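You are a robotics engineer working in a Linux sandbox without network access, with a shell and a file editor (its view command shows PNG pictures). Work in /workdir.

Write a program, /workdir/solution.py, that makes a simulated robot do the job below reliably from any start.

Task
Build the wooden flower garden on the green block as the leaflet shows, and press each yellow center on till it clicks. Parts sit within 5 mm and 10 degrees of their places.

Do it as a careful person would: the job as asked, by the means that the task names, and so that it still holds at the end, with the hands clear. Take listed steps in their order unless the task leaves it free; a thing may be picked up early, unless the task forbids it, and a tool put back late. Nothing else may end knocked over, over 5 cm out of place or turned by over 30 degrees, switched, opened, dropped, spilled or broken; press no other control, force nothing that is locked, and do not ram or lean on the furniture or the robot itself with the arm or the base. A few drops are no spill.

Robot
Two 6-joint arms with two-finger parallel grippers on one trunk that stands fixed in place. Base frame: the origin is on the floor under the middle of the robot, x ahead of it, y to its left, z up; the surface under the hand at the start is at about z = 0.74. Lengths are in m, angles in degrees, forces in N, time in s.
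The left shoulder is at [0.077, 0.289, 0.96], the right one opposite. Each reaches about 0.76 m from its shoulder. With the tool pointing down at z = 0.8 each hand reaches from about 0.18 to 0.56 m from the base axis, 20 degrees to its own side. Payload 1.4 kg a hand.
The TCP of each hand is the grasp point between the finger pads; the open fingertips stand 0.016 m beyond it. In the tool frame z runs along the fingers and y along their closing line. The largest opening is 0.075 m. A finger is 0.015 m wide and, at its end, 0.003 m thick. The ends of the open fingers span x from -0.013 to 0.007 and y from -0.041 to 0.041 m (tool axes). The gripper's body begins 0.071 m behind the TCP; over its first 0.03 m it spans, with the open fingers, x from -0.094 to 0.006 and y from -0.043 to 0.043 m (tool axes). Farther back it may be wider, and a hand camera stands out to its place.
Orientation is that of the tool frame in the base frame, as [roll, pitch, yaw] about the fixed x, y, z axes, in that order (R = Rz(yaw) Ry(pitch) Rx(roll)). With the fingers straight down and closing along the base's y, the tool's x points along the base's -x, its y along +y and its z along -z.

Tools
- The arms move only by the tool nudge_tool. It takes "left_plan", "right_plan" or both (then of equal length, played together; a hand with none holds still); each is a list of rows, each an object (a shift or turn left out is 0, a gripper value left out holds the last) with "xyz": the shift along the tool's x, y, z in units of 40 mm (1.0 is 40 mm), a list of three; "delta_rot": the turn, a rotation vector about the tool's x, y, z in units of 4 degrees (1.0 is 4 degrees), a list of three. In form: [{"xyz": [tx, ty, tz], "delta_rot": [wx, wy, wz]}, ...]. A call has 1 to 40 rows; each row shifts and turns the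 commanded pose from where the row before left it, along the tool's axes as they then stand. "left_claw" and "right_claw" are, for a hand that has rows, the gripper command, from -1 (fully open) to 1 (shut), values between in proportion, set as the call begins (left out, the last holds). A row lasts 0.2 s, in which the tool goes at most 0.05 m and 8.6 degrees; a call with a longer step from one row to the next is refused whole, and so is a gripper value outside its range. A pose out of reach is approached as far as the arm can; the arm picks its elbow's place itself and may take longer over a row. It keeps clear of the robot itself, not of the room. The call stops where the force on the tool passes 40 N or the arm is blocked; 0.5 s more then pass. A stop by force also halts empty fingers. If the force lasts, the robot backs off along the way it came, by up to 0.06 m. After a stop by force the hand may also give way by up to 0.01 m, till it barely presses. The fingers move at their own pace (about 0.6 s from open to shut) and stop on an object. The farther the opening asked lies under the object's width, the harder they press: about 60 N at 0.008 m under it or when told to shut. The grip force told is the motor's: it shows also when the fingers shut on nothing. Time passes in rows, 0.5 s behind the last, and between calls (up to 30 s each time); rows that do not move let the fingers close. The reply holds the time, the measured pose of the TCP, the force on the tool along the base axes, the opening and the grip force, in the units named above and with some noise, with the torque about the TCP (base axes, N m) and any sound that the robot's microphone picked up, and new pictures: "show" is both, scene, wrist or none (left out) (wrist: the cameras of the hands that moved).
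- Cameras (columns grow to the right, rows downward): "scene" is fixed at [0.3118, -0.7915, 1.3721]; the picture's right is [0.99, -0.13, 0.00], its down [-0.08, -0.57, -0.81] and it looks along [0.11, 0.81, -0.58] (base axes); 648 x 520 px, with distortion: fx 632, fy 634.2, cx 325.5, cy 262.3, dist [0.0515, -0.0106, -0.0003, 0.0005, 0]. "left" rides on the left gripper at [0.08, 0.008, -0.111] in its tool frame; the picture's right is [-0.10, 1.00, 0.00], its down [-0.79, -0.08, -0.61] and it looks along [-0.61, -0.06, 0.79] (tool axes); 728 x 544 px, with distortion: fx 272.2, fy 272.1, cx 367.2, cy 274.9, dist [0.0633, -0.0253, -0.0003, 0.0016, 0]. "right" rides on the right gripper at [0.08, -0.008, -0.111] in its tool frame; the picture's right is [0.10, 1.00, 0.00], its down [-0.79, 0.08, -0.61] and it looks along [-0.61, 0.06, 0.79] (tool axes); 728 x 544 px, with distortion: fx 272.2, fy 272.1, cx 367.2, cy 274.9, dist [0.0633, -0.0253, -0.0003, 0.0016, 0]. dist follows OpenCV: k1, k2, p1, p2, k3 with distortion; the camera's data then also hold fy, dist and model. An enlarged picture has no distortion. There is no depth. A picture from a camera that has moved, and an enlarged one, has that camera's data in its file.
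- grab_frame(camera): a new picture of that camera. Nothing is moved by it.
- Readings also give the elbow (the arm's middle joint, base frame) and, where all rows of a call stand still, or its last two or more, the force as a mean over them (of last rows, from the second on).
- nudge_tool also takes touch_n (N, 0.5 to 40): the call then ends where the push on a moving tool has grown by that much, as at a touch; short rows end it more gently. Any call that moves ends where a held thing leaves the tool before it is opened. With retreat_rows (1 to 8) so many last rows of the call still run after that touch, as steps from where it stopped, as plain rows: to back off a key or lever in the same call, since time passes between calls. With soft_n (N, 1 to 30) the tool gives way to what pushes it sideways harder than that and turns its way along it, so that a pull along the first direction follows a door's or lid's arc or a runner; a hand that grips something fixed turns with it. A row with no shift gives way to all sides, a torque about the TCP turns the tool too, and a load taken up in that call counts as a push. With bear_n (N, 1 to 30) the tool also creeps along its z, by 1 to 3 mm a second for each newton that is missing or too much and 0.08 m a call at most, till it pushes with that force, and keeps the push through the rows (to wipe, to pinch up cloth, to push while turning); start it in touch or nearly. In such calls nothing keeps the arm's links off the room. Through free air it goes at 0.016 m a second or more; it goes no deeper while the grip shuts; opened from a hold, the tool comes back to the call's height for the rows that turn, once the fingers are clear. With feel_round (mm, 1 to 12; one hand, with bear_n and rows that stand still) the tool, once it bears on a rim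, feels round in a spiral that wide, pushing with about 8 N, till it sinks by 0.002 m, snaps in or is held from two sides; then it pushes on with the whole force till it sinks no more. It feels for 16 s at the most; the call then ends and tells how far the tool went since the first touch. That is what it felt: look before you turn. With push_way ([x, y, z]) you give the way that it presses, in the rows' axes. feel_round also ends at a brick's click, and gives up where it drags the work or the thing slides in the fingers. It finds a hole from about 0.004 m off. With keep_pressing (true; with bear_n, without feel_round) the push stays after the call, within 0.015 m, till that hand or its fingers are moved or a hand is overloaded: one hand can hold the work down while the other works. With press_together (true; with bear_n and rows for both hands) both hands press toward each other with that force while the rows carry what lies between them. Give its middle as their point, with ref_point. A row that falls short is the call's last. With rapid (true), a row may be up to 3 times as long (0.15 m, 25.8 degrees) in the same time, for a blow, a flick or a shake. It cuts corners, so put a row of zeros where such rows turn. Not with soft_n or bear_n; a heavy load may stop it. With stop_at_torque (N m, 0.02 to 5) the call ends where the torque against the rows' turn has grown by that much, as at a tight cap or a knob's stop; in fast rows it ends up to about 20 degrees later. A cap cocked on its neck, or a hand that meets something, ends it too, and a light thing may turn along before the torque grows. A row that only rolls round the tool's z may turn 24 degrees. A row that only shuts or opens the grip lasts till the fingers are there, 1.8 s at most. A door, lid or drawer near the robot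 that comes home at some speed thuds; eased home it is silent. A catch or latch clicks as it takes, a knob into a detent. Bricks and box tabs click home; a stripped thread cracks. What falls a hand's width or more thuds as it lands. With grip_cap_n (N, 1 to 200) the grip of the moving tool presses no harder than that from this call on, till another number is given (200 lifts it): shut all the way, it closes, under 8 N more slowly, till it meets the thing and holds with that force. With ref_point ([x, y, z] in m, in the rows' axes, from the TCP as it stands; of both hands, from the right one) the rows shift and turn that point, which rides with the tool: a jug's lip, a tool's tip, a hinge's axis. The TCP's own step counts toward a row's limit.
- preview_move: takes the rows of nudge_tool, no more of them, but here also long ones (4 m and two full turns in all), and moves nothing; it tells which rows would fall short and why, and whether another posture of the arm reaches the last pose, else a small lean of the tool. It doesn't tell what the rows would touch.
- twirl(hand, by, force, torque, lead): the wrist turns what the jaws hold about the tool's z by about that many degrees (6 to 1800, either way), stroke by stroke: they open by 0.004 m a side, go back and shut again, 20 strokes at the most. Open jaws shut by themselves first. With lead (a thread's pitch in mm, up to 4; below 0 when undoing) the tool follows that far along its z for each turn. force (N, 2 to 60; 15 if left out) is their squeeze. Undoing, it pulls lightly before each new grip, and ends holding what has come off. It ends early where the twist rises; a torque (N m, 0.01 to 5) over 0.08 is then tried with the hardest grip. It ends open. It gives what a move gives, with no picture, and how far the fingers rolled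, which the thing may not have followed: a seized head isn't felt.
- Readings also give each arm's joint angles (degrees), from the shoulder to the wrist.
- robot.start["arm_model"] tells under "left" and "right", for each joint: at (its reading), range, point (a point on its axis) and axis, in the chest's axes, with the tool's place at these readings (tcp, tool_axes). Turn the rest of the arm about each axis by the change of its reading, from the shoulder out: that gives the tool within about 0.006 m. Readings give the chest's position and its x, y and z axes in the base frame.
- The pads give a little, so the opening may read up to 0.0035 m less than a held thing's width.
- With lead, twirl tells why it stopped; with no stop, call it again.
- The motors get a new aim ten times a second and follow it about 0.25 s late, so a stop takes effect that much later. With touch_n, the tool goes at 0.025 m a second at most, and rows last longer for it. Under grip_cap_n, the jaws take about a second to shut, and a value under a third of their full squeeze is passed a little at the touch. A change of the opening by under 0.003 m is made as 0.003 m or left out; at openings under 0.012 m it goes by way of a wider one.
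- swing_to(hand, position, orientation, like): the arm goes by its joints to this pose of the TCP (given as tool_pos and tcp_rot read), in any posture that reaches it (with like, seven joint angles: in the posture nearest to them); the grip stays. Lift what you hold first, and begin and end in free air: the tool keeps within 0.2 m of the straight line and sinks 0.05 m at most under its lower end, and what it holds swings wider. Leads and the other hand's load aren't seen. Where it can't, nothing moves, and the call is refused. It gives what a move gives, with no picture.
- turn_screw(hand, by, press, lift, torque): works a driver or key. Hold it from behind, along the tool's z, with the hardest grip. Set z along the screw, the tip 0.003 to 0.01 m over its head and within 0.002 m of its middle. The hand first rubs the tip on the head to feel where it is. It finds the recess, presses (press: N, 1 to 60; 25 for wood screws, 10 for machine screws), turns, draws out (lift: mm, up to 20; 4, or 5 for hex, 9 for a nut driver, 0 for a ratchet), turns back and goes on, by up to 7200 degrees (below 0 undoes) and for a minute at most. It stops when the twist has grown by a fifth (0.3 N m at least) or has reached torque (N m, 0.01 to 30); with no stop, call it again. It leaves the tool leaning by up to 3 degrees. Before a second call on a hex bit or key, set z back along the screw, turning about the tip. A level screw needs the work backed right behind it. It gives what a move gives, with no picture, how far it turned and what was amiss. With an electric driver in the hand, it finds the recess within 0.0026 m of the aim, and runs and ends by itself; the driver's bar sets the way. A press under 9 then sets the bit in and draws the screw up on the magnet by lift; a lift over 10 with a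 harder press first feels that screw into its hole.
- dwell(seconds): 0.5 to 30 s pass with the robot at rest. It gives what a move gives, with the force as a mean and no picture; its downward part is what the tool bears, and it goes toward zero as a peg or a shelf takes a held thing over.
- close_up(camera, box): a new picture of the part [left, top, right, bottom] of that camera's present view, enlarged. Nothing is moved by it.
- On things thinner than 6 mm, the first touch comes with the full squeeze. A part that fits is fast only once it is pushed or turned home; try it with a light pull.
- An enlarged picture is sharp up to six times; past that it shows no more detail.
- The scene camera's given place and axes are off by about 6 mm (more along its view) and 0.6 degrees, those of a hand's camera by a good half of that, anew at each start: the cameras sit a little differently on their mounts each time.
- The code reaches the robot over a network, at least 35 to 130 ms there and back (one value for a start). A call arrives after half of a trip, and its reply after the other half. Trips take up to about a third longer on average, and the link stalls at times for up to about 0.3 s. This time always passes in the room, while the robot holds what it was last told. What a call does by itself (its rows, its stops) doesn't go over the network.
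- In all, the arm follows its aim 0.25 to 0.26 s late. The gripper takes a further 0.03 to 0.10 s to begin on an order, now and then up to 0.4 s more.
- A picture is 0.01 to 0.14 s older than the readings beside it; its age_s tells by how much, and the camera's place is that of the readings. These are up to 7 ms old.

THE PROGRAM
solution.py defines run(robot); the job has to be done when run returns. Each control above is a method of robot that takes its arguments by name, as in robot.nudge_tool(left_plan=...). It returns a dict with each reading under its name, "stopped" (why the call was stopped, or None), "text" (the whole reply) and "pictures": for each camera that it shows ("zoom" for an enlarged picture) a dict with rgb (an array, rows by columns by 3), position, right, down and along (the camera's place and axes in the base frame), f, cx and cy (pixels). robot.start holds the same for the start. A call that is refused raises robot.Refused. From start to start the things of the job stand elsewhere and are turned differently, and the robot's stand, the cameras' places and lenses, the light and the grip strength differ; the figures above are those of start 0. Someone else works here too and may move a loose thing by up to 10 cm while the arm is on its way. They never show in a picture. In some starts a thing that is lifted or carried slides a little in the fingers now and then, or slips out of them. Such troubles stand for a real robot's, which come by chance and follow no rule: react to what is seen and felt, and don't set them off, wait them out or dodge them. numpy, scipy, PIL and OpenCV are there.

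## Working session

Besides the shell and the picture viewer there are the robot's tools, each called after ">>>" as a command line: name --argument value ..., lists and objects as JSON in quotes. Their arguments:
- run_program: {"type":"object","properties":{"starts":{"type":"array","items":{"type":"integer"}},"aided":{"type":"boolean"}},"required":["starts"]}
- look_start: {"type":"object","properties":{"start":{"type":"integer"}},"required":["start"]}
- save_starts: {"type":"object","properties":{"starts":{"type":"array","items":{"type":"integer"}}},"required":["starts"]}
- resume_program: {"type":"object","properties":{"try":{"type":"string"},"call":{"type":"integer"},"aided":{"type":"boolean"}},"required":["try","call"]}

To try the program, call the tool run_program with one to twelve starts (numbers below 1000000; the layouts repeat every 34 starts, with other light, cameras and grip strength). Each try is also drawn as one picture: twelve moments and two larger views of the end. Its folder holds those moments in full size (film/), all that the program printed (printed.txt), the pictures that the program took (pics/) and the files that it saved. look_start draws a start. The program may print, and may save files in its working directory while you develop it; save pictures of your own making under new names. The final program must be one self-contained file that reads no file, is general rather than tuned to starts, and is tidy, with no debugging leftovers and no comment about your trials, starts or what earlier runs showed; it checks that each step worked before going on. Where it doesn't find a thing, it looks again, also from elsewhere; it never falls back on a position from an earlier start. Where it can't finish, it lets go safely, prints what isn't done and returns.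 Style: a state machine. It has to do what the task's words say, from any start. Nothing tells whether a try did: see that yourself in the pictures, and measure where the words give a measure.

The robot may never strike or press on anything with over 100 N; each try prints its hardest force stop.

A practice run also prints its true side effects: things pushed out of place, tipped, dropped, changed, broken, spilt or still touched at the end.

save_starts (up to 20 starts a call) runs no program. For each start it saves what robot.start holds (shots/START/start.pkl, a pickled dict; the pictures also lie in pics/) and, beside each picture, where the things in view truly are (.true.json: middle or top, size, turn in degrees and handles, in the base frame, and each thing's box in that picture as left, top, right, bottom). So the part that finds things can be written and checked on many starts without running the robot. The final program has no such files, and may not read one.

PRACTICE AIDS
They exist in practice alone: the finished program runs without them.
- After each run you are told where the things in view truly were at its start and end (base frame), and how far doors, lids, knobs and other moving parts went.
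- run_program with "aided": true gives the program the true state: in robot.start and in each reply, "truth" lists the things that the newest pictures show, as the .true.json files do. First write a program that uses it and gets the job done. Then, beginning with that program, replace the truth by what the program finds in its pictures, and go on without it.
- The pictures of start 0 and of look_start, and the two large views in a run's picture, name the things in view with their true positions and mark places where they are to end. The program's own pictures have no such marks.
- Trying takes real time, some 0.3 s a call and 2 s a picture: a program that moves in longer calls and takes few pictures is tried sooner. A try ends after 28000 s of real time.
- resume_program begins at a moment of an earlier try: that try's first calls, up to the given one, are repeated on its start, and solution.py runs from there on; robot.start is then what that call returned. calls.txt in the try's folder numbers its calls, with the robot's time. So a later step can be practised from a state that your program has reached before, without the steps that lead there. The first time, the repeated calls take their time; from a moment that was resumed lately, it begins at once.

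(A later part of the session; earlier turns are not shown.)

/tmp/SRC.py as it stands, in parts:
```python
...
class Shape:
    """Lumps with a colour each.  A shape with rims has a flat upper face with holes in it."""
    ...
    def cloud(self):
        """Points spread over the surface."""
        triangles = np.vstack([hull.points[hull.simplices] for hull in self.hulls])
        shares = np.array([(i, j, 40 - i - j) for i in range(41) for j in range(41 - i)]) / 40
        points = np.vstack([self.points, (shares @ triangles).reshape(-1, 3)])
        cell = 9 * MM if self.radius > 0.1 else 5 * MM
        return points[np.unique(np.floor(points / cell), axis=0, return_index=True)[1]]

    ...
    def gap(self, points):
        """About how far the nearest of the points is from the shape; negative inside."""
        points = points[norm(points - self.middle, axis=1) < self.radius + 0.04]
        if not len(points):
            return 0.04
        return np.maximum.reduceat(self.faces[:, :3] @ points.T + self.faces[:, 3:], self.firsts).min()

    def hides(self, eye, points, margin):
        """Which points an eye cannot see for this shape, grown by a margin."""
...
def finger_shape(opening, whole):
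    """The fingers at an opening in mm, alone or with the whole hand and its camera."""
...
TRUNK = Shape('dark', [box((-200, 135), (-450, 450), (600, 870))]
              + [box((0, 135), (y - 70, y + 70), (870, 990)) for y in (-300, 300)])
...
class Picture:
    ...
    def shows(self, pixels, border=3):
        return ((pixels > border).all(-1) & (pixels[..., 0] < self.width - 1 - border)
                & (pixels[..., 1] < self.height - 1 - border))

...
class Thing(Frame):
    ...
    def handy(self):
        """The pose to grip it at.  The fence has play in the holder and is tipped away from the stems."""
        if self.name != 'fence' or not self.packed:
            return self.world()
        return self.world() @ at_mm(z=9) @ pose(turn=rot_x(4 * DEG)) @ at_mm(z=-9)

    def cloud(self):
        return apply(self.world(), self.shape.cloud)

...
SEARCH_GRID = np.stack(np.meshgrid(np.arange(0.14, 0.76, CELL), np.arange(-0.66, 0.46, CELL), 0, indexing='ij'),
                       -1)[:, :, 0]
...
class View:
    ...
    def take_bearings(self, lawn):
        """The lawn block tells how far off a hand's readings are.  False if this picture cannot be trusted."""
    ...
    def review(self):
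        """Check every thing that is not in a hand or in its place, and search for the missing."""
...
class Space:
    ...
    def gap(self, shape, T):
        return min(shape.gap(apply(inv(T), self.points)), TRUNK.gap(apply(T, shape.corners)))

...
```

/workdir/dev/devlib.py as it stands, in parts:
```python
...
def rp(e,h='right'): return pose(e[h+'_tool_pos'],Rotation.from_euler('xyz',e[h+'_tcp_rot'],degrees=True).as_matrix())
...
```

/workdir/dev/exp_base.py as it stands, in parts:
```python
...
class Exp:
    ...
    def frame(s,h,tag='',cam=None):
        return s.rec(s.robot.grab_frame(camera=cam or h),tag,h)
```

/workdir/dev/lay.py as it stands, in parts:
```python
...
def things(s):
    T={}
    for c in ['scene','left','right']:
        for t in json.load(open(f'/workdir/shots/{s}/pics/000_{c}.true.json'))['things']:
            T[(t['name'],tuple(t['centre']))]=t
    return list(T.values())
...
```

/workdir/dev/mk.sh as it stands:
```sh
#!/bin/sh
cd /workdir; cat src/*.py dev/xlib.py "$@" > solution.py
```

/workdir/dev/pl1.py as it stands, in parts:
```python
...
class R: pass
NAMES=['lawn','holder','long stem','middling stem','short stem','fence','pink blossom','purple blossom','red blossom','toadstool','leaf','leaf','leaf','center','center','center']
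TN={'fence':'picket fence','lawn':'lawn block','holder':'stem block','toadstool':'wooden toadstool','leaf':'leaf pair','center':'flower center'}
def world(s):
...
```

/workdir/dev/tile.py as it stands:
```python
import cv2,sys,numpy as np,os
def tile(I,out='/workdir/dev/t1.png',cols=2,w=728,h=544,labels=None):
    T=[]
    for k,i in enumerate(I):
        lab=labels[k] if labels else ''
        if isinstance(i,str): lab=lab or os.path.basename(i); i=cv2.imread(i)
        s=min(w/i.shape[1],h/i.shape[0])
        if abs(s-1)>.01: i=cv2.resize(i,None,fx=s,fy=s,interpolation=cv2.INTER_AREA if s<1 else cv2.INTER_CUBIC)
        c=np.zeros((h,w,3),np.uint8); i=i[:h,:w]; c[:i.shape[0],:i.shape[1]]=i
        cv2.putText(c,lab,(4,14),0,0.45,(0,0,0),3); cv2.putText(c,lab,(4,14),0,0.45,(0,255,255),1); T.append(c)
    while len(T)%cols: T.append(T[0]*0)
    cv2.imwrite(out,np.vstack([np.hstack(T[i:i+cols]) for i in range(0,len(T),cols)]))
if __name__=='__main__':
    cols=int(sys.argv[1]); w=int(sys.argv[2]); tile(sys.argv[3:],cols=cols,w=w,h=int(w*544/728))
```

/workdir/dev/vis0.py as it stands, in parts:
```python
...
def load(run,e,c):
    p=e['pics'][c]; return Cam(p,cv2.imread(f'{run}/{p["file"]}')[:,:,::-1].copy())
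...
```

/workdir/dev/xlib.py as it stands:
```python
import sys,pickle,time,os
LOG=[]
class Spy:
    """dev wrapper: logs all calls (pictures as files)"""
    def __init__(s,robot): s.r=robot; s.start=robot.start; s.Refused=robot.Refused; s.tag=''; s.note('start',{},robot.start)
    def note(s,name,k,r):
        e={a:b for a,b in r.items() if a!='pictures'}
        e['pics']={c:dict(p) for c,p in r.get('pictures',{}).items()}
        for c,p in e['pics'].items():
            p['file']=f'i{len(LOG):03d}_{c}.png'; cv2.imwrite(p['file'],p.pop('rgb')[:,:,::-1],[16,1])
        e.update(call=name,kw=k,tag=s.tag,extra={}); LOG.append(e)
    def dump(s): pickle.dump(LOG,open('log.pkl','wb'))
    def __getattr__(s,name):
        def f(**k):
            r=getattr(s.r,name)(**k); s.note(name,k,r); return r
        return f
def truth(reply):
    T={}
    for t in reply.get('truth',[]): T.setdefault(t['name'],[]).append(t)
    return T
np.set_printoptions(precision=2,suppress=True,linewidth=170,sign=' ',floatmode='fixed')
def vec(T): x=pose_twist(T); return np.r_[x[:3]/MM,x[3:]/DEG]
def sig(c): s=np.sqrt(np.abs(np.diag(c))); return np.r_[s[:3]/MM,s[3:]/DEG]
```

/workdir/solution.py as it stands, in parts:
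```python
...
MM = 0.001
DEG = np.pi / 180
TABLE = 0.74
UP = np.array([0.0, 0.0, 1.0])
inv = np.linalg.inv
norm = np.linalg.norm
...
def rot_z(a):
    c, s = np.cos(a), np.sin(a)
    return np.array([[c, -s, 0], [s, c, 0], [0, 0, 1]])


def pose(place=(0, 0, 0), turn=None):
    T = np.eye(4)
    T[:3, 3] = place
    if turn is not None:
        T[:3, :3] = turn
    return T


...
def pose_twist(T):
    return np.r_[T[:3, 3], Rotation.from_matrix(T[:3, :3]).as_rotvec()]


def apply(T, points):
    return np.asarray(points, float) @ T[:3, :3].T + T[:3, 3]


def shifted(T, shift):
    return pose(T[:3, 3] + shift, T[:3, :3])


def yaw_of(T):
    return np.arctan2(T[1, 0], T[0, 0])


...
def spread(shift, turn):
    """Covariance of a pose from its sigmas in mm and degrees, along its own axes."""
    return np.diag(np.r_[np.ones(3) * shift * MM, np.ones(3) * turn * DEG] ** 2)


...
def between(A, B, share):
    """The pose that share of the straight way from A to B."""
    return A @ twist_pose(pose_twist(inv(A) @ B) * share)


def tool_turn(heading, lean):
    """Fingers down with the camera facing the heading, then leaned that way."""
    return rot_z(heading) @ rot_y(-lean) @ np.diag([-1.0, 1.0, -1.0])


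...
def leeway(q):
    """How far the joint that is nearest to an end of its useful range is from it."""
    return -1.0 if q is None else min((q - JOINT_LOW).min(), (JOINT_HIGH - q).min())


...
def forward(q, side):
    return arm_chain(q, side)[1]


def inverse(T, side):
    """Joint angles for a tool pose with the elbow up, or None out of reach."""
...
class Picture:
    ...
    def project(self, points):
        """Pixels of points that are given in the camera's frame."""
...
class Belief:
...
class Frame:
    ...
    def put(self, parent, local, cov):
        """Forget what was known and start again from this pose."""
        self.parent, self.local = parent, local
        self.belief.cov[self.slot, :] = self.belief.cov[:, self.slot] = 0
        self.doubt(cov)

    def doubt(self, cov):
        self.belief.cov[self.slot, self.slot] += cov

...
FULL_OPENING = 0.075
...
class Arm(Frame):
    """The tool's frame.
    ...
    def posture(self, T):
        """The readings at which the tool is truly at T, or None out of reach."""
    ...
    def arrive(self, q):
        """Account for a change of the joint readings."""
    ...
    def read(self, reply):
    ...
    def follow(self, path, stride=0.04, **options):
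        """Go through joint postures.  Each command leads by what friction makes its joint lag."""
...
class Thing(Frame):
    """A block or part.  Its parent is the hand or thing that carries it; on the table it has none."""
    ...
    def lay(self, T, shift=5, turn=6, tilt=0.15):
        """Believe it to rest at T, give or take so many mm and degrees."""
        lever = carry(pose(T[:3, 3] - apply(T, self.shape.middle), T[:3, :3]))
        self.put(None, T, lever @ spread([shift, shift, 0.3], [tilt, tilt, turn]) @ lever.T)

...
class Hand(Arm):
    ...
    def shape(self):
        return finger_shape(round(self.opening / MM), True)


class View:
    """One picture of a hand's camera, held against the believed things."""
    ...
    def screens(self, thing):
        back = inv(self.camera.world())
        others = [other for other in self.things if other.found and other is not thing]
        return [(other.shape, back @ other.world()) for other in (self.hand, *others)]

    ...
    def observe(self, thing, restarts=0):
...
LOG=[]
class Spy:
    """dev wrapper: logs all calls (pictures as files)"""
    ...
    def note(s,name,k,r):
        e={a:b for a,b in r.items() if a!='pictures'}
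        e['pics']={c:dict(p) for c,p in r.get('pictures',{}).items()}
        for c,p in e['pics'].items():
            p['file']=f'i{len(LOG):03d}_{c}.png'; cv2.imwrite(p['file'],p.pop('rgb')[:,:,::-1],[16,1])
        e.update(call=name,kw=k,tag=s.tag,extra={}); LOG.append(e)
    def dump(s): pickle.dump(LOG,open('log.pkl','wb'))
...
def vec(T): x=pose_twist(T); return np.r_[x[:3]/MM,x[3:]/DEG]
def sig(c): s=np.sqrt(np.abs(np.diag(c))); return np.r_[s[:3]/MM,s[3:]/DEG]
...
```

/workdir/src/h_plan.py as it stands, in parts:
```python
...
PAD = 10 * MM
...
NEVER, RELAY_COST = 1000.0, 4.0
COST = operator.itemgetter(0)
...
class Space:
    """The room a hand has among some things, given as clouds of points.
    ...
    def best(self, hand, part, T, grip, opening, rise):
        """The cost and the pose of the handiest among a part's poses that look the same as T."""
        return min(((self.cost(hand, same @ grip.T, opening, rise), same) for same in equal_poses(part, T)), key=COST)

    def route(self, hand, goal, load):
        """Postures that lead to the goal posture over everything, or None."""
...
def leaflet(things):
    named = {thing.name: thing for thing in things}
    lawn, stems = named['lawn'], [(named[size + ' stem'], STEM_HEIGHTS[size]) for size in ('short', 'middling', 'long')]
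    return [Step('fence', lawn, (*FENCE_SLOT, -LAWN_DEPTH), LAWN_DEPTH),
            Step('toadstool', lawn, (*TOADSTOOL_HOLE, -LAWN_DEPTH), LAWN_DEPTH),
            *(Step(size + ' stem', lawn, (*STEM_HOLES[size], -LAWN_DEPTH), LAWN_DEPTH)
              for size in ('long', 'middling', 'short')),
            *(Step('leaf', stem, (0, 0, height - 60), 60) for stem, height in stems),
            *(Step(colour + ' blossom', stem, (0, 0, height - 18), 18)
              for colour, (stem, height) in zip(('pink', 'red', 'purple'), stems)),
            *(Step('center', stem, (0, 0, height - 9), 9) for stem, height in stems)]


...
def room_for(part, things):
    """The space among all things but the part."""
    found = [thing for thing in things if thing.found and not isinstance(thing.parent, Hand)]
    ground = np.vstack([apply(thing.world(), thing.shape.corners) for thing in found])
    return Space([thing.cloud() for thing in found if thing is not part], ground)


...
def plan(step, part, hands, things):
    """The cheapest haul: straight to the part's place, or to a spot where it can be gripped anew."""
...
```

```bash
cd /workdir
cat > src/i_crew.py <<'EOF'

# --------------------------------------------------------------------------
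# What a hand can do
# --------------------------------------------------------------------------

STIFFNESS = np.array([80, 80, 80, 10, 10, 10.0])  # of the joints, in N m per radian
IN_FINGERS = spread([2.5, 0.3, 2.5], [0.7, 3, 0.7])
IN_HOLE = spread([0.15, 0.15, 0.1], [0.7, 0.7, 0])


class Setback(Exception):
    """Something did not go as planned."""


class Worker(Hand):
    """A hand that moves, looks and grips among the things."""

    def __init__(self, robot, belief, name, things):
        super().__init__(robot, belief, name)
        self.things, self.load, self.parked = things, None, False

    def reach(self, T):
        q = self.posture(T)
        if q is None or leeway(q) < -2 * DEG:
            raise Setback('out of reach')
        return q

    def travel(self, goal, **options):
        """Go to a posture over everything."""
        path = room_for(self.load, self.things).route(self, goal, self.load)
        self.parked = False
        if not path or not self.follow(path, **options):
            raise Setback('the way is blocked')

    def park(self):
        if not self.parked:
            self.travel(inverse(pose([0.25, -0.38 * self.side, 1.06], tool_turn(0, 10 * DEG)), self.side))
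            self.parked = True

    def glide(self, T, stride=0.02, **options):
        """Go straight to a true pose nearby."""
        here = self.world()
        shares = np.linspace(0, 1, int(norm(T[:3, 3] - here[:3, 3]) / 0.025) + 2)[1:]
        if not self.follow([self.reach(between(here, T, share)) for share in shares], stride, **options):
            raise Setback('the hand ran into something')

    def lift(self, height, **options):
        self.glide(shifted(self.world(), height * UP), **options)

    def bear(self, force, **options):
        """Stay put and push with a force (base axes), by leading each joint as its softness needs."""
        here = forward(self.q, self.side)[:3, 3]
        point = apply(self.load.local if self.load else np.eye(4), np.zeros(3))
        levers = np.array([apply(forward(self.q + step, self.side), point) - apply(forward(self.q, self.side), point)
                           for step in np.eye(6) * 1e-5]) / 1e-5
        torques = levers @ force
        friction = self.lag.mean(0) + np.tanh(torques / 0.5) * (self.lag[1] - self.lag[0]) / 2
        target = forward(self.q + friction + torques / STIFFNESS, self.side)
        step = pose_twist(inv(self.aim) @ target)
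        rows = int(max(norm(step[:3]) / 0.005, norm(step[3:]) / (2 * DEG))) + 1
        return self.send([between(self.aim, target, (k + 1) / rows) for k in range(rows)], 1, **options)

    def fingers(self, opening, **options):
        self.send([], 4, **{self.name + '_claw': 1 - 2 * opening / FULL_OPENING}, **options)

    def view(self):
        """The picture that came with the last move, else a new one."""
        pictures = self.reply['pictures']
        if self.name not in pictures:
            pictures.update(self.robot.grab_frame(camera=self.name)['pictures'])
        return View(self, pictures[self.name], self.things)

    def close_up(self, wide, points):
        """An enlarged view of some points of the base frame."""
        picture = wide.picture
        pixels = picture.project(apply(inv(self.camera.world()), points))
        size = np.array([picture.width, picture.height])
        half = size * np.clip(((np.ptp(pixels, axis=0) + 24) / size).max(), 1 / 6, 0.6) / 2
        middle = np.clip((pixels.min(0) + pixels.max(0)) / 2, half, size - half)
        box = np.r_[middle - half, middle + half].round().astype(int).tolist()
        view = View(self, self.robot.close_up(camera=self.name, box=box)['pictures']['zoom'], self.things)
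        self.told = view.picture.told @ inv(picture.told) @ self.told
        self.arrive(inverse(self.told, self.side))
        return view

    def take(self, part):
        """Count a part as held.  The fingers have centred and squared it between them."""
        local = inv(self.world()) @ part.world()
        part.put(self, local, np.zeros((6, 6)))
        self.load, part.packed, part.placed = part, False, False

    def loosen(self, share=1.0):
        """Allow for the held part having slid between the pads."""
        lever = carry(inv(pose(PAD * UP)) @ self.load.local)
        self.load.doubt(lever @ IN_FINGERS @ lever.T * share ** 2)
EOF
cat > src/j_machine.py <<'EOF'

# --------------------------------------------------------------------------
# The state machine
# --------------------------------------------------------------------------

NAMES = ('lawn', 'holder', 'long stem', 'middling stem', 'short stem', 'fence', 'pink blossom', 'purple blossom',
         'red blossom', 'toadstool', 'leaf', 'leaf', 'leaf', 'center', 'center', 'center')

# Where to look round from: hand, place, heading and lean.  The first few are always visited.
VANTAGES = (('right', (0.30, -0.16, 1.02), 0, 0), ('right', (0.30, -0.40, 1.04), 0, 4),
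            ('right', (0.38, -0.26, 1.04), -30, 22), ('right', (0.40, -0.05, 1.02), 15, 22),
            ('left', (0.32, 0.08, 1.02), -15, 0), ('left', (0.38, 0.05, 1.02), -15, 22),
            ('left', (0.38, 0.26, 1.02), 0, 20), ('left', (0.30, 0.30, 1.02), 0, -8),
            ('left', (0.42, 0.16, 1.02), 35, 15), ('left', (0.36, 0.0, 1.02), -60, 10),
            ('right', (0.42, -0.20, 1.03), 0, 26), ('right', (0.42, -0.44, 1.04), -10, 22),
            ('right', (0.29, -0.30, 1.02), 0, -12), ('right', (0.32, -0.04, 1.02), 30, -10),
            ('right', (0.42, -0.25, 1.04), 70, 10), ('right', (0.40, -0.2, 1.04), -60, 10))
FIRST_ROUND = 7
HOVER = 45 * MM


class Gardener:
    """Each state is a method that does its piece of work, checks it, and returns the next state."""

    def __init__(self, robot):
        belief = Belief()
        self.things = [Thing(belief, name) for name in NAMES]
        self.hands = {name: Worker(robot, belief, name, self.things) for name in ('right', 'left')}
        self.steps = leaflet(self.things)
        self.hand, self.step, self.haul, self.part = self.hands['right'], None, None, None
        self.tries = collections.Counter()

    def run(self, state=None):
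        state = state or self.survey
        while state:
            try:
                state = state()
            except Setback as setback:
                self.trouble = str(setback)
                state = self.recover

    def use(self, hand):
        """Only one hand works at a time; the other waits at its own side."""
        for other in self.hands.values():
            if other is not hand:
                other.park()
        self.hand = hand

    def look_from(self, name, place, heading, lean):
        self.use(self.hands[name])
        self.hand.travel(inverse(pose(place, tool_turn(heading * DEG, lean * DEG)), self.hand.side), show='wrist')
        self.hand.view().review()

    def survey(self):
        for hand in self.hands.values():
            hand.follow([inverse(shifted(hand.told, [-0.02, 0, max(1.03 - hand.told[2, 3], 0)]), hand.side)])
        for number, vantage in enumerate(VANTAGES):
            if number < FIRST_ROUND or not all(thing.found for thing in self.things):
                self.look_from(*vantage)
        return self.choose

    def choose(self):
        """Take up the first step that is not done, with the part and grip that suit it best."""
        self.step = next((step for step in self.steps if not step.part), None)
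        if not self.step:
            return self.finish
        self.tries[self.step] += 1
        if self.tries[self.step] > 5:
            return self.finish
        parts = [thing for thing in self.things if thing.name == self.step.name and thing.found and not thing.placed]
        hands = [hand for hand in self.hands.values() if hand.has_bearings]
        hauls = [plan(self.step, part, hands, self.things) for part in parts]
        if not hauls or min(hauls, key=COST).cost >= NEVER:
            return self.search
        self.haul = min(hauls, key=COST)
        self.part = self.haul.part
        return self.approach

    def search(self):
        for vantage in VANTAGES:
            self.look_from(*vantage)
            if any(thing.name == self.step.name and thing.certain and not thing.placed for thing in self.things):
                break
        return self.choose

    def grasp_pose(self):
        part, grip = self.part, self.haul.grip
        cost, T = room_for(part, self.things).best(self.hand, part, part.handy(), grip, grip.wide, HOVER)
        return T @ grip.T if cost < NEVER else None

    def approach(self):
        """Hover over the part and see exactly where it is now."""
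        self.use(self.haul.hand)
        hand, part, T = self.hand, self.part, self.grasp_pose()
        claw = {hand.name + '_claw': 1 - 2 * self.haul.grip.wide / FULL_OPENING}
        hand.travel(hand.reach(shifted(T, HOVER * UP)), show='wrist', **claw)
        before, view = part.world(), hand.view()
        part.doubt(spread([2, 2, 0], [0, 0, 3]) * (part.parent is None))
        view.review()
        if not part.found or norm(part.world()[:3, 3] - before[:3, 3]) > 0.02:
            return self.choose
        if not hand.close_up(view, apply(part.world(), part.shape.corners)).observe(part, 2):
            part.eyes = []
            return self.choose
        return self.grip

    def grip(self):
        hand, part, grip, T = self.hand, self.part, self.haul.grip, self.grasp_pose()
        if T is None:
            return self.choose
        hand.glide(shifted(T, (HOVER - 6 * MM) * UP))
        hand.glide(T, 0.012)
        hand.fingers(0)
        if not -4.5 * MM < hand.opening - grip.width < 3 * MM:
            raise Setback('the fingers missed the ' + part.name)
        seen = inv(T @ inv(grip.T) @ inv(grip.T) @ grip.T)
        slip = (inv(hand.world()) @ T)[:3, 3] * [1, 0, 1]
        part.put(hand, shifted(inv(grip.T), slip), np.zeros((6, 6)))
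        hand.load, part.packed, part.placed = part, False, False
        hand.loosen()
        hand.lift(HOVER)
        return self.carry

    def held(self):
        if not -4.5 * MM < self.hand.opening - self.haul.grip.width < 3 * MM:
            raise Setback(f'the {self.part.name} has slipped out of the fingers')

    def tool_at(self, up):
        """Where the tool has to be for the part to be so far above its goal."""
        goal = self.haul.spot if self.haul.spot is not None else self.step.goal()
        return goal @ pose(up * UP, rot_z(self.turn)) @ inv(self.part.local)

    def carry(self):
        """Bring the part over its goal."""
        hand, part, step, spot = self.hand, self.part, self.step, self.haul.spot
        goal, above = (step.goal(), step.depth + 0.015) if spot is None else (spot, 0.02)
        grip = self.haul.grip
        cost, T = room_for(part, self.things).best(hand, part, goal, grip, grip.slack, above)
        self.turn = yaw_of(inv(goal) @ T)
        hand.travel(hand.reach(self.tool_at(above)), show='wrist')
        self.held()
        hand.loosen()
        return self.sight if spot is None else self.set_down

    def sight(self):
        """Measure the held part and what it goes onto in the same pictures."""
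        hand, part, step = self.hand, self.part, self.step
        view = hand.view()
        if not view.take_bearings(self.things[0]):
            raise Setback('the lawn is not in sight')
        bases = [step.base] * (step.base is not self.things[0])
        for thing in (part, *bases):
            view.observe(thing, 3)
        mouth = apply(step.goal(), box((-8, 8), (-8, 8), (0,)) * MM + step.depth * UP)
        low = part.shape.points[part.shape.points[:, 2] < 0.025]
        close = hand.close_up(view, np.vstack([mouth, apply(part.world(), low)]))
        fits = [close.observe(thing, 2) for thing in (part, step.base)]
        return self.enter

    def offset(self):
        """Where the part's foot is from its seat, along the seat's axes."""
        return apply(inv(self.step.goal()), self.part.world()[:3, 3])

    def enter(self):
        """Line the part up just over the mouth and feel whether it goes in."""
        hand, step = self.hand, self.step
        mouth = min(step.depth, 42 * MM)
        for attempt in range(6):
            for allowed in (0.5, 0.6, 0.7, 0.9, 1.2):
                near = hand.reach(self.tool_at(step.depth + 2.5 * MM))
                run_up = hand.reach(self.tool_at(step.depth + 14 * MM)) - near
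                hand.follow([near + np.copysign(np.maximum(np.abs(run_up), 0.6 * DEG), run_up)])
                hand.follow([near], 0.005)
                if norm(self.offset()[:2]) < allowed * MM:
                    break
            hand.glide(self.tool_at(mouth - 7 * MM), 0.004)
            self.held()
            if self.offset()[2] < mouth - 3.5 * MM or step.name == 'center' and self.offset()[2] < mouth:
                return self.seat
        self.tries[step] += 2
        if self.tries[step] > 5:
            raise Setback('does not go in')
        hand.glide(self.tool_at(step.depth + 12 * MM), show='wrist')
        hand.loosen(0.5)
        return self.sight

    def seat(self):
        hand = self.hand
        hand.glide(self.tool_at(-3 * MM), 0.006)
        if self.step.name == 'center':
            for force in (8, 14, 20, 26, 32, 37):
                hand.bear(-force * UP)
                if 'click' in hand.reply['text']:
                    break
        else:
            hand.bear(-6 * UP)
        return self.release

    def release(self):
        hand, part, step = self.hand, self.part, self.step
        hand.bear(0 * UP)
        hand.fingers(self.haul.grip.slack)
        part.put(step.base, step.seat, IN_HOLE)
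        hand.load, part.placed, step.part = None, True, part
        hand.lift(max(step.depth + 0.015, HOVER), show='wrist')
        return self.check

    def check(self):
        view = self.hand.view()
        view.take_bearings(self.things[0])
        self.part.doubt(spread([0.3, 0.3, 3], [1, 1, 5]) * (self.part.parent.name != 'lawn'))
        view.observe(self.part, 2)
        return self.choose

    def set_down(self):
        hand, part = self.hand, self.part
        hand.view().observe(part, 3)
        hand.glide(self.tool_at(-1.5 * MM), 0.008)
        hand.fingers(self.haul.grip.wide)
        part.lay(self.haul.spot, 3, 5)
        hand.load = None
        hand.lift(HOVER)
        return self.choose

    def recover(self):
        print('setback:', self.trouble)
        return None

    def finish(self):
        for hand in self.hands.values():
            hand.park()


def run(robot):
    Gardener(robot).run()
EOF
sed -i '/seen = inv(T @ inv(grip.T)/d' src/j_machine.py
python3 - <<'EOF'
p='/workdir/src/h_plan.py'; s=open(p).read()
s=s.replace("ground = np.vstack([apply(thing.world(), thing.shape.corners) for thing in found])","ground = np.vstack([[0.42, 0, TABLE], *(apply(thing.world(), thing.shape.corners) for thing in found)])")
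open(p,'w').write(s)
EOF
cat > dev/trace.py <<'EOF'
# dev wrapper: traces states, fits and moves; checkpoints for resume
import copy
TN={'fence':'picket fence','lawn':'lawn block','holder':'stem block','toadstool':'wooden toadstool','leaf':'leaf pair','center':'flower center'}
OUT=open('trace.txt','w'); G=[None]
def say(*a): print(*a,file=OUT,flush=True)
def fm(x,n=1): return '['+' '.join(('%.'+str(n)+'f')%v for v in x)+']'
Spy.__getstate__=lambda s:{'x':0}
Spy.__setstate__=lambda s,d:None
def _ga(s,name):
    if name.startswith('__') or name=='r': raise AttributeError(name)
    def f(**k):
        r=getattr(s.r,name)(**k); s.note(name,k,r); return r
    return f
Spy.__getattr__=_ga
_fit=View.fit
def fit(self,thing,restarts=0,start=None):
    made=[]; F=globals()['Fit']
    class Rec(F):
        def __init__(s,*a,**k): F.__init__(s,*a,**k); made.append(s)
    globals()['Fit']=Rec
    try: r=_fit(self,thing,restarts,start)
    finally: globals()['Fit']=F
    b=r or max(made,key=lambda f:f.count); g=G[0]
    if g and (thing is g.part or g.step and thing is g.step.base or thing.name=='lawn'):
        n=max(i for i,e in enumerate(LOG) if e['pics'] and abs(next(iter(e['pics'].values()))['f']-self.picture.f)<.01)
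        LOG[n]['extra'].setdefault('fits',[]).append(dict(name=thing.name,ok=r is not None,T=b.T,guess=b.guess,prior=inv(b.trust),screens=[(next((t.name for t in self.things if t.shape is sh),round(self.hand.opening/MM)),T) for sh,T in self.screens(thing)]))
        say('    #%d %s %s f%d sup %.2f n%d d%s s%s'%(n,'fit' if r else 'FAIL',thing.name,self.picture.f,b.support,b.count,fm(vec(inv(b.guess)@b.T)),fm(sig(b.cov),2)))
    return r
View.fit=fit
_send=Arm.send
def send(self,aims,still=0,**o):
    r=_send(self,aims,still,**o); g=G[0]; t=self.reply['text']
    ex=' '.join(l for l in t.split('\n') if not l.startswith(('left','right','chest','time')) and 'ictur' not in l)[:200]
    if g and g.now in('enter','seat','release','press','grip','set_down') or not r:
        say('    @%d t%.0f'%(len(LOG)-1,self.reply['time']),'off',fm(g.offset()/MM) if self.load and g.step else fm(self.world()[:3,3]/MM),'F',fm(self.force),'op %.1f sq %.0f'%(self.opening/MM,self.squeeze),'' if r else 'STOP',ex if (not r or 'click' in t or 'hud' in t) else '')
    return r
Arm.send=send
def wrap_state(name):
    f=getattr(Gardener,name)
    def g(self):
        self.now=name; G[0]=self
        if name in CHECKPOINTS: pickle.dump(self,open('ck%03d.pkl'%(len(LOG)-1),'wb'))
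        say('%s @%d t%.0f'%(name.upper(),len(LOG)-1,self.hand.reply['time']),*(('%s %s lean %.0f x%.0f cost %.1f%s'%(self.step.name,self.haul.hand.name,self.haul.grip.lean/DEG,self.haul.grip.T[0,3]/MM,self.haul.cost,' RELAY'*(self.haul.spot is not None)),) if name=='approach' else (self.trouble,) if name=='recover' else ()))
        if name=='choose': say('    ',''.join('.?#P'[int(t.found)+int(t.certain)+int(t.placed)] for t in self.things))
        if name=='choose' and sum(s.part is not None for s in self.steps)>=LIMIT: return self.finish
        return f(self)
    g.__name__=name; setattr(Gardener,name,g)
CHECKPOINTS=('choose',); LIMIT=99; RESUME=None
for _n in [n for n in('survey','choose','search','approach','grip','carry','sight','enter','seat','press','release','check','set_down','recover','finish','inspect') if hasattr(Gardener,n)]: wrap_state(_n)
def run(robot):
    R=Spy(robot)
    try:
        if RESUME:
            class U(pickle.Unpickler):
                def find_class(s,m,n): return globals()[n] if n in globals() and isinstance(globals()[n],type) and not m.startswith(('numpy','scipy','collections')) else super().find_class(m,n)
            g=U(open(RESUME,'rb')).load()
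            for h in g.hands.values(): h.robot=R
            g.tries.clear(); g.run(g.choose)
        else: Gardener(R).run()
    finally: R.dump()
EOF
echo "LIMIT=5" > dev/opt.py; sh dev/mk.sh dev/trace.py dev/opt.py; python3 -c "import ast;ast.parse(open('/workdir/solution.py').read())"
```

```text
(no output)
```

>>> run_program --starts '[0,2]' --aided true

```text
start 0: the program ran to its end; ended at 30 s after 9 calls; force stops 0; side effects: none; picture: runs/011_start0/film.png
truly, at the start (base frame, m): lawn block middle [0.384, -0.113, 0.753], turned -87.0 degrees; short stem middle [0.4, -0.345, 0.797], turned -149.0 degrees; leaf pair middle [0.567, 0.13, 0.744], turned 92.0 degrees; pink blossom middle [0.516, 0.21, 0.744], turned -164.0 degrees; long stem middle [0.443, -0.319, 0.83], turned -149.0 degrees; leaf pair middle [0.378, 0.168, 0.744], turned 109.0 degrees; purple blossom middle [0.292, 0.086, 0.744], turned -86.0 degrees; middling stem middle [0.358, -0.371, 0.812], turned -149.0 degrees; leaf pair middle [0.558, -0.055, 0.744], turned 23.0 degrees; red blossom middle [0.527, -0.13, 0.744], turned 14.0 degrees; picket fence middle [0.356, -0.321, 0.776], turned -149.0 degrees; wooden toadstool middle [0.552, -0.23, 0.766], turned -2.0 degrees; flower center middle [0.268, -0.034, 0.748], turned 86.0 degrees; flower center middle [0.497, -0.029, 0.748], turned 60.0 degrees; flower center middle [0.324, 0.145, 0.748], turned 16.0 degrees; stem block middle [0.367, -0.34, 0.752], turned -149.0 degrees
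truly, at the end (base frame, m): lawn block middle [0.384, -0.113, 0.753], turned -87.0 degrees; short stem middle [0.4, -0.345, 0.797], turned -149.0 degrees; leaf pair middle [0.567, 0.13, 0.744], turned 92.0 degrees; pink blossom middle [0.516, 0.21, 0.744], turned -164.0 degrees; long stem middle [0.443, -0.319, 0.83], turned -149.0 degrees; leaf pair middle [0.378, 0.168, 0.744], turned 109.0 degrees; purple blossom middle [0.292, 0.086, 0.744], turned -86.0 degrees; middling stem middle [0.358, -0.371, 0.812], turned -149.0 degrees; leaf pair middle [0.558, -0.055, 0.744], turned 23.0 degrees; red blossom middle [0.527, -0.13, 0.744], turned 14.0 degrees; picket fence middle [0.356, -0.321, 0.776], turned -149.0 degrees; wooden toadstool middle [0.552, -0.23, 0.766], turned -2.0 degrees; flower center middle [0.268, -0.034, 0.748], turned 86.0 degrees; flower center middle [0.497, -0.029, 0.748], turned 60.0 degrees; flower center middle [0.324, 0.145, 0.748], turned 16.0 degrees; worn pad middle [0.3, 0.345, 0.744], turned 180.0 degrees
setback: the way is blocked

start 2: the program ran to its end; ended at 31 s after 9 calls; force stops 0; side effects: none; picture: runs/011_start2/film.png
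truly, at the start (base frame, m): lawn block middle [0.339, -0.107, 0.753], turned 78.0 degrees; short stem middle [0.349, -0.348, 0.797], turned 167.0 degrees; leaf pair middle [0.272, 0.177, 0.744], turned -33.0 degrees; pink blossom middle [0.333, 0.095, 0.744], turned 175.0 degrees; long stem middle [0.398, -0.359, 0.83], turned 167.0 degrees; leaf pair middle [0.469, 0.035, 0.744], turned -5.0 degrees; purple blossom middle [0.508, 0.139, 0.744], turned -9.0 degrees; middling stem middle [0.3, -0.337, 0.812], turned 167.0 degrees; leaf pair middle [0.572, -0.25, 0.744], turned -111.0 degrees; red blossom middle [0.477, -0.125, 0.744], turned 140.0 degrees; picket fence middle [0.334, -0.3, 0.776], turned 167.0 degrees; wooden toadstool middle [0.475, -0.267, 0.766], turned -6.0 degrees; flower center middle [0.393, 0.047, 0.748], turned 43.0 degrees; flower center middle [0.272, 0.261, 0.748], turned -152.0 degrees; flower center middle [0.496, -0.029, 0.748], turned 4.0 degrees; stem block middle [0.329, -0.321, 0.752], turned 167.0 degrees
truly, at the end (base frame, m): lawn block middle [0.339, -0.107, 0.753], turned 78.0 degrees; short stem middle [0.349, -0.348, 0.797], turned 167.0 degrees; leaf pair middle [0.272, 0.177, 0.744], turned -33.0 degrees; pink blossom middle [0.333, 0.095, 0.744], turned 175.0 degrees; long stem middle [0.398, -0.359, 0.83], turned 167.0 degrees; leaf pair middle [0.469, 0.035, 0.744], turned -5.0 degrees; purple blossom middle [0.508, 0.139, 0.744], turned -9.0 degrees; middling stem middle [0.3, -0.337, 0.812], turned 167.0 degrees; leaf pair middle [0.572, -0.25, 0.744], turned -111.0 degrees; red blossom middle [0.477, -0.125, 0.744], turned 140.0 degrees; picket fence middle [0.334, -0.3, 0.776], turned 167.0 degrees;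 wooden toadstool middle [0.475, -0.267, 0.766], turned -6.0 degrees; flower center middle [0.393, 0.047, 0.748], turned 43.0 degrees; flower center middle [0.272, 0.261, 0.748], turned -152.0 degrees; flower center middle [0.496, -0.029, 0.748], turned 4.0 degrees; worn pad middle [0.25, 0.345, 0.744], turned 180.0 degrees
setback: the way is blocked
```

```bash
cd /workdir && cat runs/011_start0/trace.txt runs/011_start2/trace.txt; python3 - <<'EOF'
import sys; sys.path.insert(0,'/workdir/dev')
from devlib import *
for p,h,l in [((0.30,-0.16,1.02),0,0),((0.30,-0.40,1.04),0,4),((0.38,-0.26,1.04),-30,22),((0.40,-0.05,1.02),15,22),((.25,-.38,1.06),0,10),((.29,-.3,1.02),0,-12),((.32,-.04,1.02),30,-10),((.42,-.25,1.04),70,10),((.4,-.2,1.04),-60,10),((.32,-.08,1.02),15,0),((.3,-.3,1.02),0,-8),((.42,-.16,1.02),-35,15),((.36,0,1.02),60,10)]:
    q=inverse(pose(p,tool_turn(h*DEG,l*DEG)),1); print(p,h,l,q/DEG)
EOF
```

```text
SURVEY @0 t0
    @1 t2 off [293.5 -115.4 1025.3] F [2.3 0.4 -0.1] op 75.0 sq 0 STOP 
    @2 t3 off [304.9 94.9 1019.2] F [0.8 0.0 -0.4] op 75.0 sq 0 STOP 
    #4 FAIL lawn f272 sup 0.65 n157 d[1.3 -3.7 -7.8 2.3 0.4 -1.1] s[0.59 0.57 1.34 0.58 0.88 0.34]
    #4 fit lawn f272 sup 1.00 n240 d[-1.4 3.6 -7.4 -2.4 -0.6 -1.2] s[0.28 0.39 0.86 0.31 0.47 0.19]
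    #4 fit lawn f272 sup 1.00 n240 d[-1.5 3.6 -7.4 -2.4 -0.6 -1.2] s[0.28 0.39 0.86 0.31 0.47 0.19]
    #4 fit lawn f272 sup 1.00 n240 d[-0.1 0.2 0.6 -0.1 -0.0 -0.0] s[0.28 0.39 0.86 0.31 0.46 0.18]
    #5 fit lawn f272 sup 0.98 n196 d[4.1 -2.1 -3.5 -0.1 -0.8 0.1] s[0.65 0.46 0.93 0.22 0.16 0.11]
    #6 fit lawn f272 sup 1.00 n47 d[-0.5 0.4 0.3 0.0 0.1 -0.1] s[0.16 0.38 0.73 0.18 0.17 0.12]
    #7 fit lawn f272 sup 0.98 n65 d[-0.3 0.4 0.5 0.1 0.1 -0.1] s[0.21 0.33 0.71 0.18 0.17 0.10]
    @9 t30 off [313.8 298.0 1059.5] F [-2.2 0.3 -2.4] op 75.0 sq 0 STOP 
RECOVER @9 t30 the way is blocked
SURVEY @0 t0
    #4 FAIL lawn f272 sup 0.53 n128 d[-0.8 0.8 -4.2 0.2 -1.4 -0.9] s[0.61 0.50 1.88 1.16 1.05 0.32]
    #4 fit lawn f272 sup 0.87 n210 d[0.9 -0.8 -4.2 -0.3 1.7 -1.0] s[0.25 0.26 0.95 0.55 0.45 0.13]
    #4 fit lawn f272 sup 0.87 n210 d[0.9 -0.8 -4.2 -0.3 1.7 -1.0] s[0.24 0.25 0.95 0.54 0.45 0.13]
    #4 fit lawn f272 sup 0.87 n210 d[0.1 0.0 0.2 -0.0 0.1 -0.0] s[0.24 0.25 0.95 0.55 0.44 0.13]
    #5 fit lawn f272 sup 1.00 n180 d[-1.1 -12.2 -0.9 -0.0 0.3 0.1] s[0.67 0.19 0.84 0.30 0.14 0.08]
    #6 FAIL lawn f272 sup 0.00 n0 d[0.0 0.0 0.0 0.0 -0.0 0.0] s[1.43 1.68 0.93 0.29 0.24 0.21]
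    #7 fit lawn f272 sup 1.00 n45 d[0.2 0.3 -0.1 0.0 -0.0 0.0] s[0.29 0.28 0.77 0.21 0.17 0.13]
    @9 t31 off [324.8 276.9 1049.4] F [-1.2 -0.2 -1.8] op 75.0 sq 0 STOP 
RECOVER @9 t31 the way is blocked
(0.3, -0.16, 1.02) 0 0 [ 26.24  10.41  84.08  85.51  90.00  26.24]
(0.3, -0.4, 1.04) 0 4 [-20.17   4.37  85.73  86.15  88.62 -20.12]
(0.38, -0.26, 1.04) -30 22 [   9.56    3.94   86.54   72.22  103.80   37.45]
(0.4, -0.05, 1.02) 15 22 [ 37.44  24.94  64.91  69.67  98.22  20.96]
(0.25, -0.38, 1.06) 0 10 [-21.37 -10.89  94.91  86.65  86.37 -21.08]
(0.29, -0.3, 1.02) 0 -12 [  0.00  11.41  86.18  94.41  90.00   0.00]Traceback (most recent call last):
  File "<stdin>", line 4, in <module>
TypeError: unsupported operand type(s) for /: 'NoneType' and 'float'
```

```bash
cd /workdir && cat > dev/van.py <<'EOF'
from devlib import *
st=pickle.load(open('shots/0/start.pkl','rb'))
gx,gy=np.meshgrid(np.arange(.18,.69,.03),np.arange(-.57,.37,.03),indexing='ij'); G=np.c_[gx.ravel(),gy.ravel(),np.full(gx.size,.745)]
reach=np.minimum(norm(G[:,:2]-[.06,.3],axis=1),norm(G[:,:2]-[.06,-.3],axis=1))<.67; G=G[reach]
lawn=(G[:,0]<.52)&(G[:,1]>-.39)&(G[:,1]<.1)
C=[]; sh=finger_shape(75,True)
for h,side in(('right',1),('left',-1)):
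    P=Picture(st['pictures'][h]); M=inv(rp(st,h))@P.told
    for x,y,z,hd,ln in itertools.product(np.arange(.24,.47,.04),np.arange(-.44,.41,.06),(.99,1.03),range(-80,81,20),(0,10,20,30)):
        if side*y>.06 or side*y<-.46: continue
        T=pose([x,y,z],tool_turn(hd*DEG,ln*DEG)); q=inverse(T,side)
        if leeway(q)<7*DEG or TRUNK.gap(apply(T,sh.corners))<.02 or q[2]>135*DEG or abs(q[5])>75*DEG: continue
        c=T@M; p=apply(inv(c),G); d=G-c[:3,3]
        v=P.shows(P.project(p),22)&(p[:,2]>.1)&(norm(d,axis=1)<.55)&~sh.hides(M[:3,3],apply(inv(T),G),.008) if 0 else None
        fs=finger_shape(75,False); plate=Shape('dark',[box((-94,8),(-62,62),(-90,-56))]) if not C else plate
        g=apply(inv(T),G); v=P.shows(P.project(p),22)&(p[:,2]>.1)&(norm(d,axis=1)<.56)&~fs.hides(M[:3,3],g,.006)&~plate.hides(M[:3,3],g,.004)
        C.append((h,(round(x,2),round(y,2),z),hd,ln,v,c[:3,3]))
print(len(C))
cnt=np.zeros(len(G)); chosen=[]
def pick(f):
    global cnt
    c=max((c for c in C if all(norm(c[5]-o[5])>.06 for o in chosen)),key=f); chosen.append(c); cnt=cnt+c[4]
    print((c[0],tuple(map(float,c[1])),c[2],c[3]),'lawn %.2f'%c[4][lawn].mean(),'once %.2f twice %.2f thrice %.2f'%((cnt>0).mean(),(cnt>1).mean(),(cnt>2).mean()))
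gain=lambda c:(c[4]*.3**cnt).sum()
pick(lambda c:(c[0]=='right')*(c[4][lawn].sum()*4+gain(c))); pick(lambda c:(c[0]=='left')*(c[4][lawn].sum()*4+gain(c)))
for k in range(12): pick(lambda c:gain(c)*(1+c[4][lawn].mean()*.5))
EOF
OMP_NUM_THREADS=1 python3 dev/van.py
```

```text
3440
('right', (0.24, -0.14, 0.99), 0, 10) lawn 0.84 once 0.48 twice 0.00 thrice 0.00
('left', (0.24, -0.02, 0.99), 0, 10) lawn 0.81 once 0.60 twice 0.36 thrice 0.00
('right', (0.44, -0.2, 0.99), 0, 10) lawn 0.43 once 0.82 twice 0.47 thrice 0.09
('left', (0.36, 0.04, 0.99), -20, 10) lawn 0.71 once 0.90 twice 0.55 thrice 0.31
('right', (0.36, -0.2, 0.99), -40, 10) lawn 0.56 once 0.96 twice 0.69 thrice 0.40
('left', (0.36, 0.28, 0.99), -80, 0) lawn 0.20 once 0.99 twice 0.82 thrice 0.48
('right', (0.36, -0.32, 0.99), 20, 0) lawn 0.73 once 1.00 twice 0.90 thrice 0.58
('right', (0.24, -0.26, 0.99), 0, 0) lawn 0.77 once 1.00 twice 0.94 thrice 0.64
('left', (0.28, 0.28, 0.99), -80, 0) lawn 0.20 once 1.00 twice 0.97 thrice 0.77
('right', (0.44, -0.26, 0.99), 0, 20) lawn 0.30 once 1.00 twice 0.99 thrice 0.89
('right', (0.4, -0.26, 0.99), -60, 30) lawn 0.17 once 1.00 twice 0.99 thrice 0.94
('left', (0.36, 0.22, 0.99), 40, 0) lawn 0.17 once 1.00 twice 1.00 thrice 0.97
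('left', (0.24, 0.04, 0.99), 0, 0) lawn 0.72 once 1.00 twice 1.00 thrice 0.98
('right', (0.32, -0.44, 0.99), 40, 0) lawn 0.49 once 1.00 twice 1.00 thrice 0.99
```

```bash
cd /workdir && python3 - <<'EOF'
p='src/j_machine.py'; s=open(p).read()
a=s.index('# Where to look round'); b=s.index('HOVER =')
s=s[:a]+'''# Where to look round from: the hand, its x and y, heading and lean.  The first round is always made.
FIRST_ROUND = (('right', 0.24, -0.14, 0, 10), ('right', 0.24, -0.26, 0, 0), ('right', 0.36, -0.32, 20, 0),
               ('right', 0.36, -0.20, -40, 10), ('right', 0.44, -0.20, 0, 10),
               ('left', 0.24, -0.02, 0, 10), ('left', 0.36, 0.04, -20, 10), ('left', 0.36, 0.28, -80, 0))
SECOND_ROUND = (('left', 0.36, 0.22, 40, 0), ('left', 0.28, 0.28, -80, 0), ('left', 0.24, 0.04, 0, 0),
                ('right', 0.44, -0.26, 0, 20), ('right', 0.40, -0.26, -60, 30), ('right', 0.32, -0.44, 40, 0))
'''+s[b:]
s=s.replace('''    def look_from(self, name, place, heading, lean):
        self.use(self.hands[name])
        self.hand.travel(inverse(pose(place, tool_turn(heading * DEG, lean * DEG)), self.hand.side), show='wrist')
''','''    def look_from(self, name, x, y, heading, lean):
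        self.use(self.hands[name])
        T = pose([x, y, 0.99], tool_turn(heading * DEG, lean * DEG))
        self.hand.travel(inverse(T, self.hand.side), show='wrist')
''')
a=s.index('        for hand in self.hands.values():\n            hand.follow([inverse(shifted'); b=s.index('        return self.choose')
s=s[:a]+'''        for vantage in FIRST_ROUND + SECOND_ROUND:
            if vantage in FIRST_ROUND or not all(thing.found for thing in self.things):
                self.look_from(*vantage)
'''+s[b:]
s=s.replace("for vantage in VANTAGES:","for vantage in FIRST_ROUND + SECOND_ROUND:")
open(p,'w').write(s)
p='src/i_crew.py'; s=open(p).read()
s=s.replace("pose([0.25, -0.38 * self.side, 1.06], tool_turn(0, 10 * DEG))","pose([0.26, -0.38 * self.side, 1.04], tool_turn(0, 15 * DEG))")
open(p,'w').write(s)
p='src/h_plan.py'; s=open(p).read()
s=s.replace('''    """The space among all things but the part."""''','''    """The space among all things but the part.  Until the holder is found, its stems may stand anywhere."""''')
s=s.replace("    return Space([thing.cloud() for thing in found if thing is not part], ground)","""    unknown = [SEARCH_GRID[::8, ::8].reshape(-1, 3) + (TABLE + 0.18) * UP] * (not things[1].found)
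    return Space([thing.cloud() for thing in found if thing is not part] + unknown, ground)""")
open(p,'w').write(s)
EOF
sh dev/mk.sh dev/trace.py dev/opt.py
```

```text
(no output)
```

>>> run_program --starts '[0,2]' --aided true

```text
start 0: the program crashed; ended at 39 s after 10 calls; force stops 0; side effects: none; picture: runs/012_start0/film.png
truly, at the start (base frame, m): lawn block middle [0.384, -0.113, 0.753], turned -87.0 degrees; short stem middle [0.4, -0.345, 0.797], turned -149.0 degrees; leaf pair middle [0.567, 0.13, 0.744], turned 92.0 degrees; pink blossom middle [0.516, 0.21, 0.744], turned -164.0 degrees; long stem middle [0.443, -0.319, 0.83], turned -149.0 degrees; leaf pair middle [0.378, 0.168, 0.744], turned 109.0 degrees; purple blossom middle [0.292, 0.086, 0.744], turned -86.0 degrees; middling stem middle [0.358, -0.371, 0.812], turned -149.0 degrees; leaf pair middle [0.558, -0.055, 0.744], turned 23.0 degrees; red blossom middle [0.527, -0.13, 0.744], turned 14.0 degrees; picket fence middle [0.356, -0.321, 0.776], turned -149.0 degrees; wooden toadstool middle [0.552, -0.23, 0.766], turned -2.0 degrees; flower center middle [0.268, -0.034, 0.748], turned 86.0 degrees; flower center middle [0.497, -0.029, 0.748], turned 60.0 degrees; flower center middle [0.324, 0.145, 0.748], turned 16.0 degrees; stem block middle [0.367, -0.34, 0.752], turned -149.0 degrees
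truly, at the end (base frame, m): lawn block middle [0.384, -0.113, 0.753], turned -87.0 degrees; short stem middle [0.4, -0.345, 0.797], turned -149.0 degrees; leaf pair middle [0.567, 0.13, 0.744], turned 92.0 degrees; pink blossom middle [0.516, 0.21, 0.744], turned -164.0 degrees; long stem middle [0.443, -0.319, 0.83], turned -149.0 degrees; leaf pair middle [0.378, 0.168, 0.744], turned 109.0 degrees; purple blossom middle [0.292, 0.086, 0.744], turned -86.0 degrees; middling stem middle [0.358, -0.371, 0.812], turned -149.0 degrees; leaf pair middle [0.558, -0.055, 0.744], turned 23.0 degrees; red blossom middle [0.527, -0.13, 0.744], turned 14.0 degrees; picket fence middle [0.356, -0.321, 0.776], turned -149.0 degrees; wooden toadstool middle [0.552, -0.23, 0.766], turned -2.0 degrees; flower center middle [0.268, -0.034, 0.748], turned 86.0 degrees; flower center middle [0.497, -0.029, 0.748], turned 60.0 degrees; flower center middle [0.324, 0.145, 0.748], turned 16.0 degrees; worn pad middle [0.3, 0.345, 0.744], turned 180.0 degrees
Traceback (most recent call last):
  File "solution.py", line 1567, in run
    else: Gardener(R).run()
          ~~~~~~~~~~~~~~~^^
  File "solution.py", line 1289, in run
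    state = state()
  File "solution.py", line 1550, in g
    if name in CHECKPOINTS: pickle.dump(self,open('ck%03d.pkl'%(len(LOG)-1),'wb'))
                            ~~~~~~~~~~~^^^^^^^^^^^^^^^^^^^^^^^^^^^^^^^^^^^^^^^^^^^
_pickle.PicklingError: Can't pickle <class '<run_path>.Gardener'>: import of module '<run_path>' failed

start 2: the program crashed; ended at 38 s after 10 calls; force stops 0; side effects: none; picture: runs/012_start2/film.png
truly, at the start (base frame, m): lawn block middle [0.339, -0.107, 0.753], turned 78.0 degrees; short stem middle [0.349, -0.348, 0.797], turned 167.0 degrees; leaf pair middle [0.272, 0.177, 0.744], turned -33.0 degrees; pink blossom middle [0.333, 0.095, 0.744], turned 175.0 degrees; long stem middle [0.398, -0.359, 0.83], turned 167.0 degrees; leaf pair middle [0.469, 0.035, 0.744], turned -5.0 degrees; purple blossom middle [0.508, 0.139, 0.744], turned -9.0 degrees; middling stem middle [0.3, -0.337, 0.812], turned 167.0 degrees; leaf pair middle [0.572, -0.25, 0.744], turned -111.0 degrees; red blossom middle [0.477, -0.125, 0.744], turned 140.0 degrees; picket fence middle [0.334, -0.3, 0.776], turned 167.0 degrees; wooden toadstool middle [0.475, -0.267, 0.766], turned -6.0 degrees; flower center middle [0.393, 0.047, 0.748], turned 43.0 degrees; flower center middle [0.272, 0.261, 0.748], turned -152.0 degrees; flower center middle [0.496, -0.029, 0.748], turned 4.0 degrees; stem block middle [0.329, -0.321, 0.752], turned 167.0 degrees
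truly, at the end (base frame, m): lawn block middle [0.339, -0.107, 0.753], turned 78.0 degrees; short stem middle [0.349, -0.348, 0.797], turned 167.0 degrees; leaf pair middle [0.272, 0.177, 0.744], turned -33.0 degrees; pink blossom middle [0.333, 0.095, 0.744], turned 175.0 degrees; long stem middle [0.398, -0.359, 0.83], turned 167.0 degrees; leaf pair middle [0.469, 0.035, 0.744], turned -5.0 degrees; purple blossom middle [0.508, 0.139, 0.744], turned -9.0 degrees; middling stem middle [0.3, -0.337, 0.812], turned 167.0 degrees; leaf pair middle [0.572, -0.25, 0.744], turned -111.0 degrees; red blossom middle [0.477, -0.125, 0.744], turned 140.0 degrees; picket fence middle [0.334, -0.3, 0.776], turned 167.0 degrees; wooden toadstool middle [0.475, -0.267, 0.766], turned -6.0 degrees; flower center middle [0.393, 0.047, 0.748], turned 43.0 degrees; flower center middle [0.272, 0.261, 0.748], turned -152.0 degrees; flower center middle [0.496, -0.029, 0.748], turned 4.0 degrees; scrap tray middle [0.41, 0.39, 0.75], turned -90.0 degrees
Traceback (most recent call last):
  File "solution.py", line 1567, in run
    else: Gardener(R).run()
          ~~~~~~~~~~~~~~~^^
  File "solution.py", line 1289, in run
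    state = state()
  File "solution.py", line 1550, in g
    if name in CHECKPOINTS: pickle.dump(self,open('ck%03d.pkl'%(len(LOG)-1),'wb'))
                            ~~~~~~~~~~~^^^^^^^^^^^^^^^^^^^^^^^^^^^^^^^^^^^^^^^^^^^
_pickle.PicklingError: Can't pickle <class '<run_path>.Gardener'>: import of module '<run_path>' failed
```

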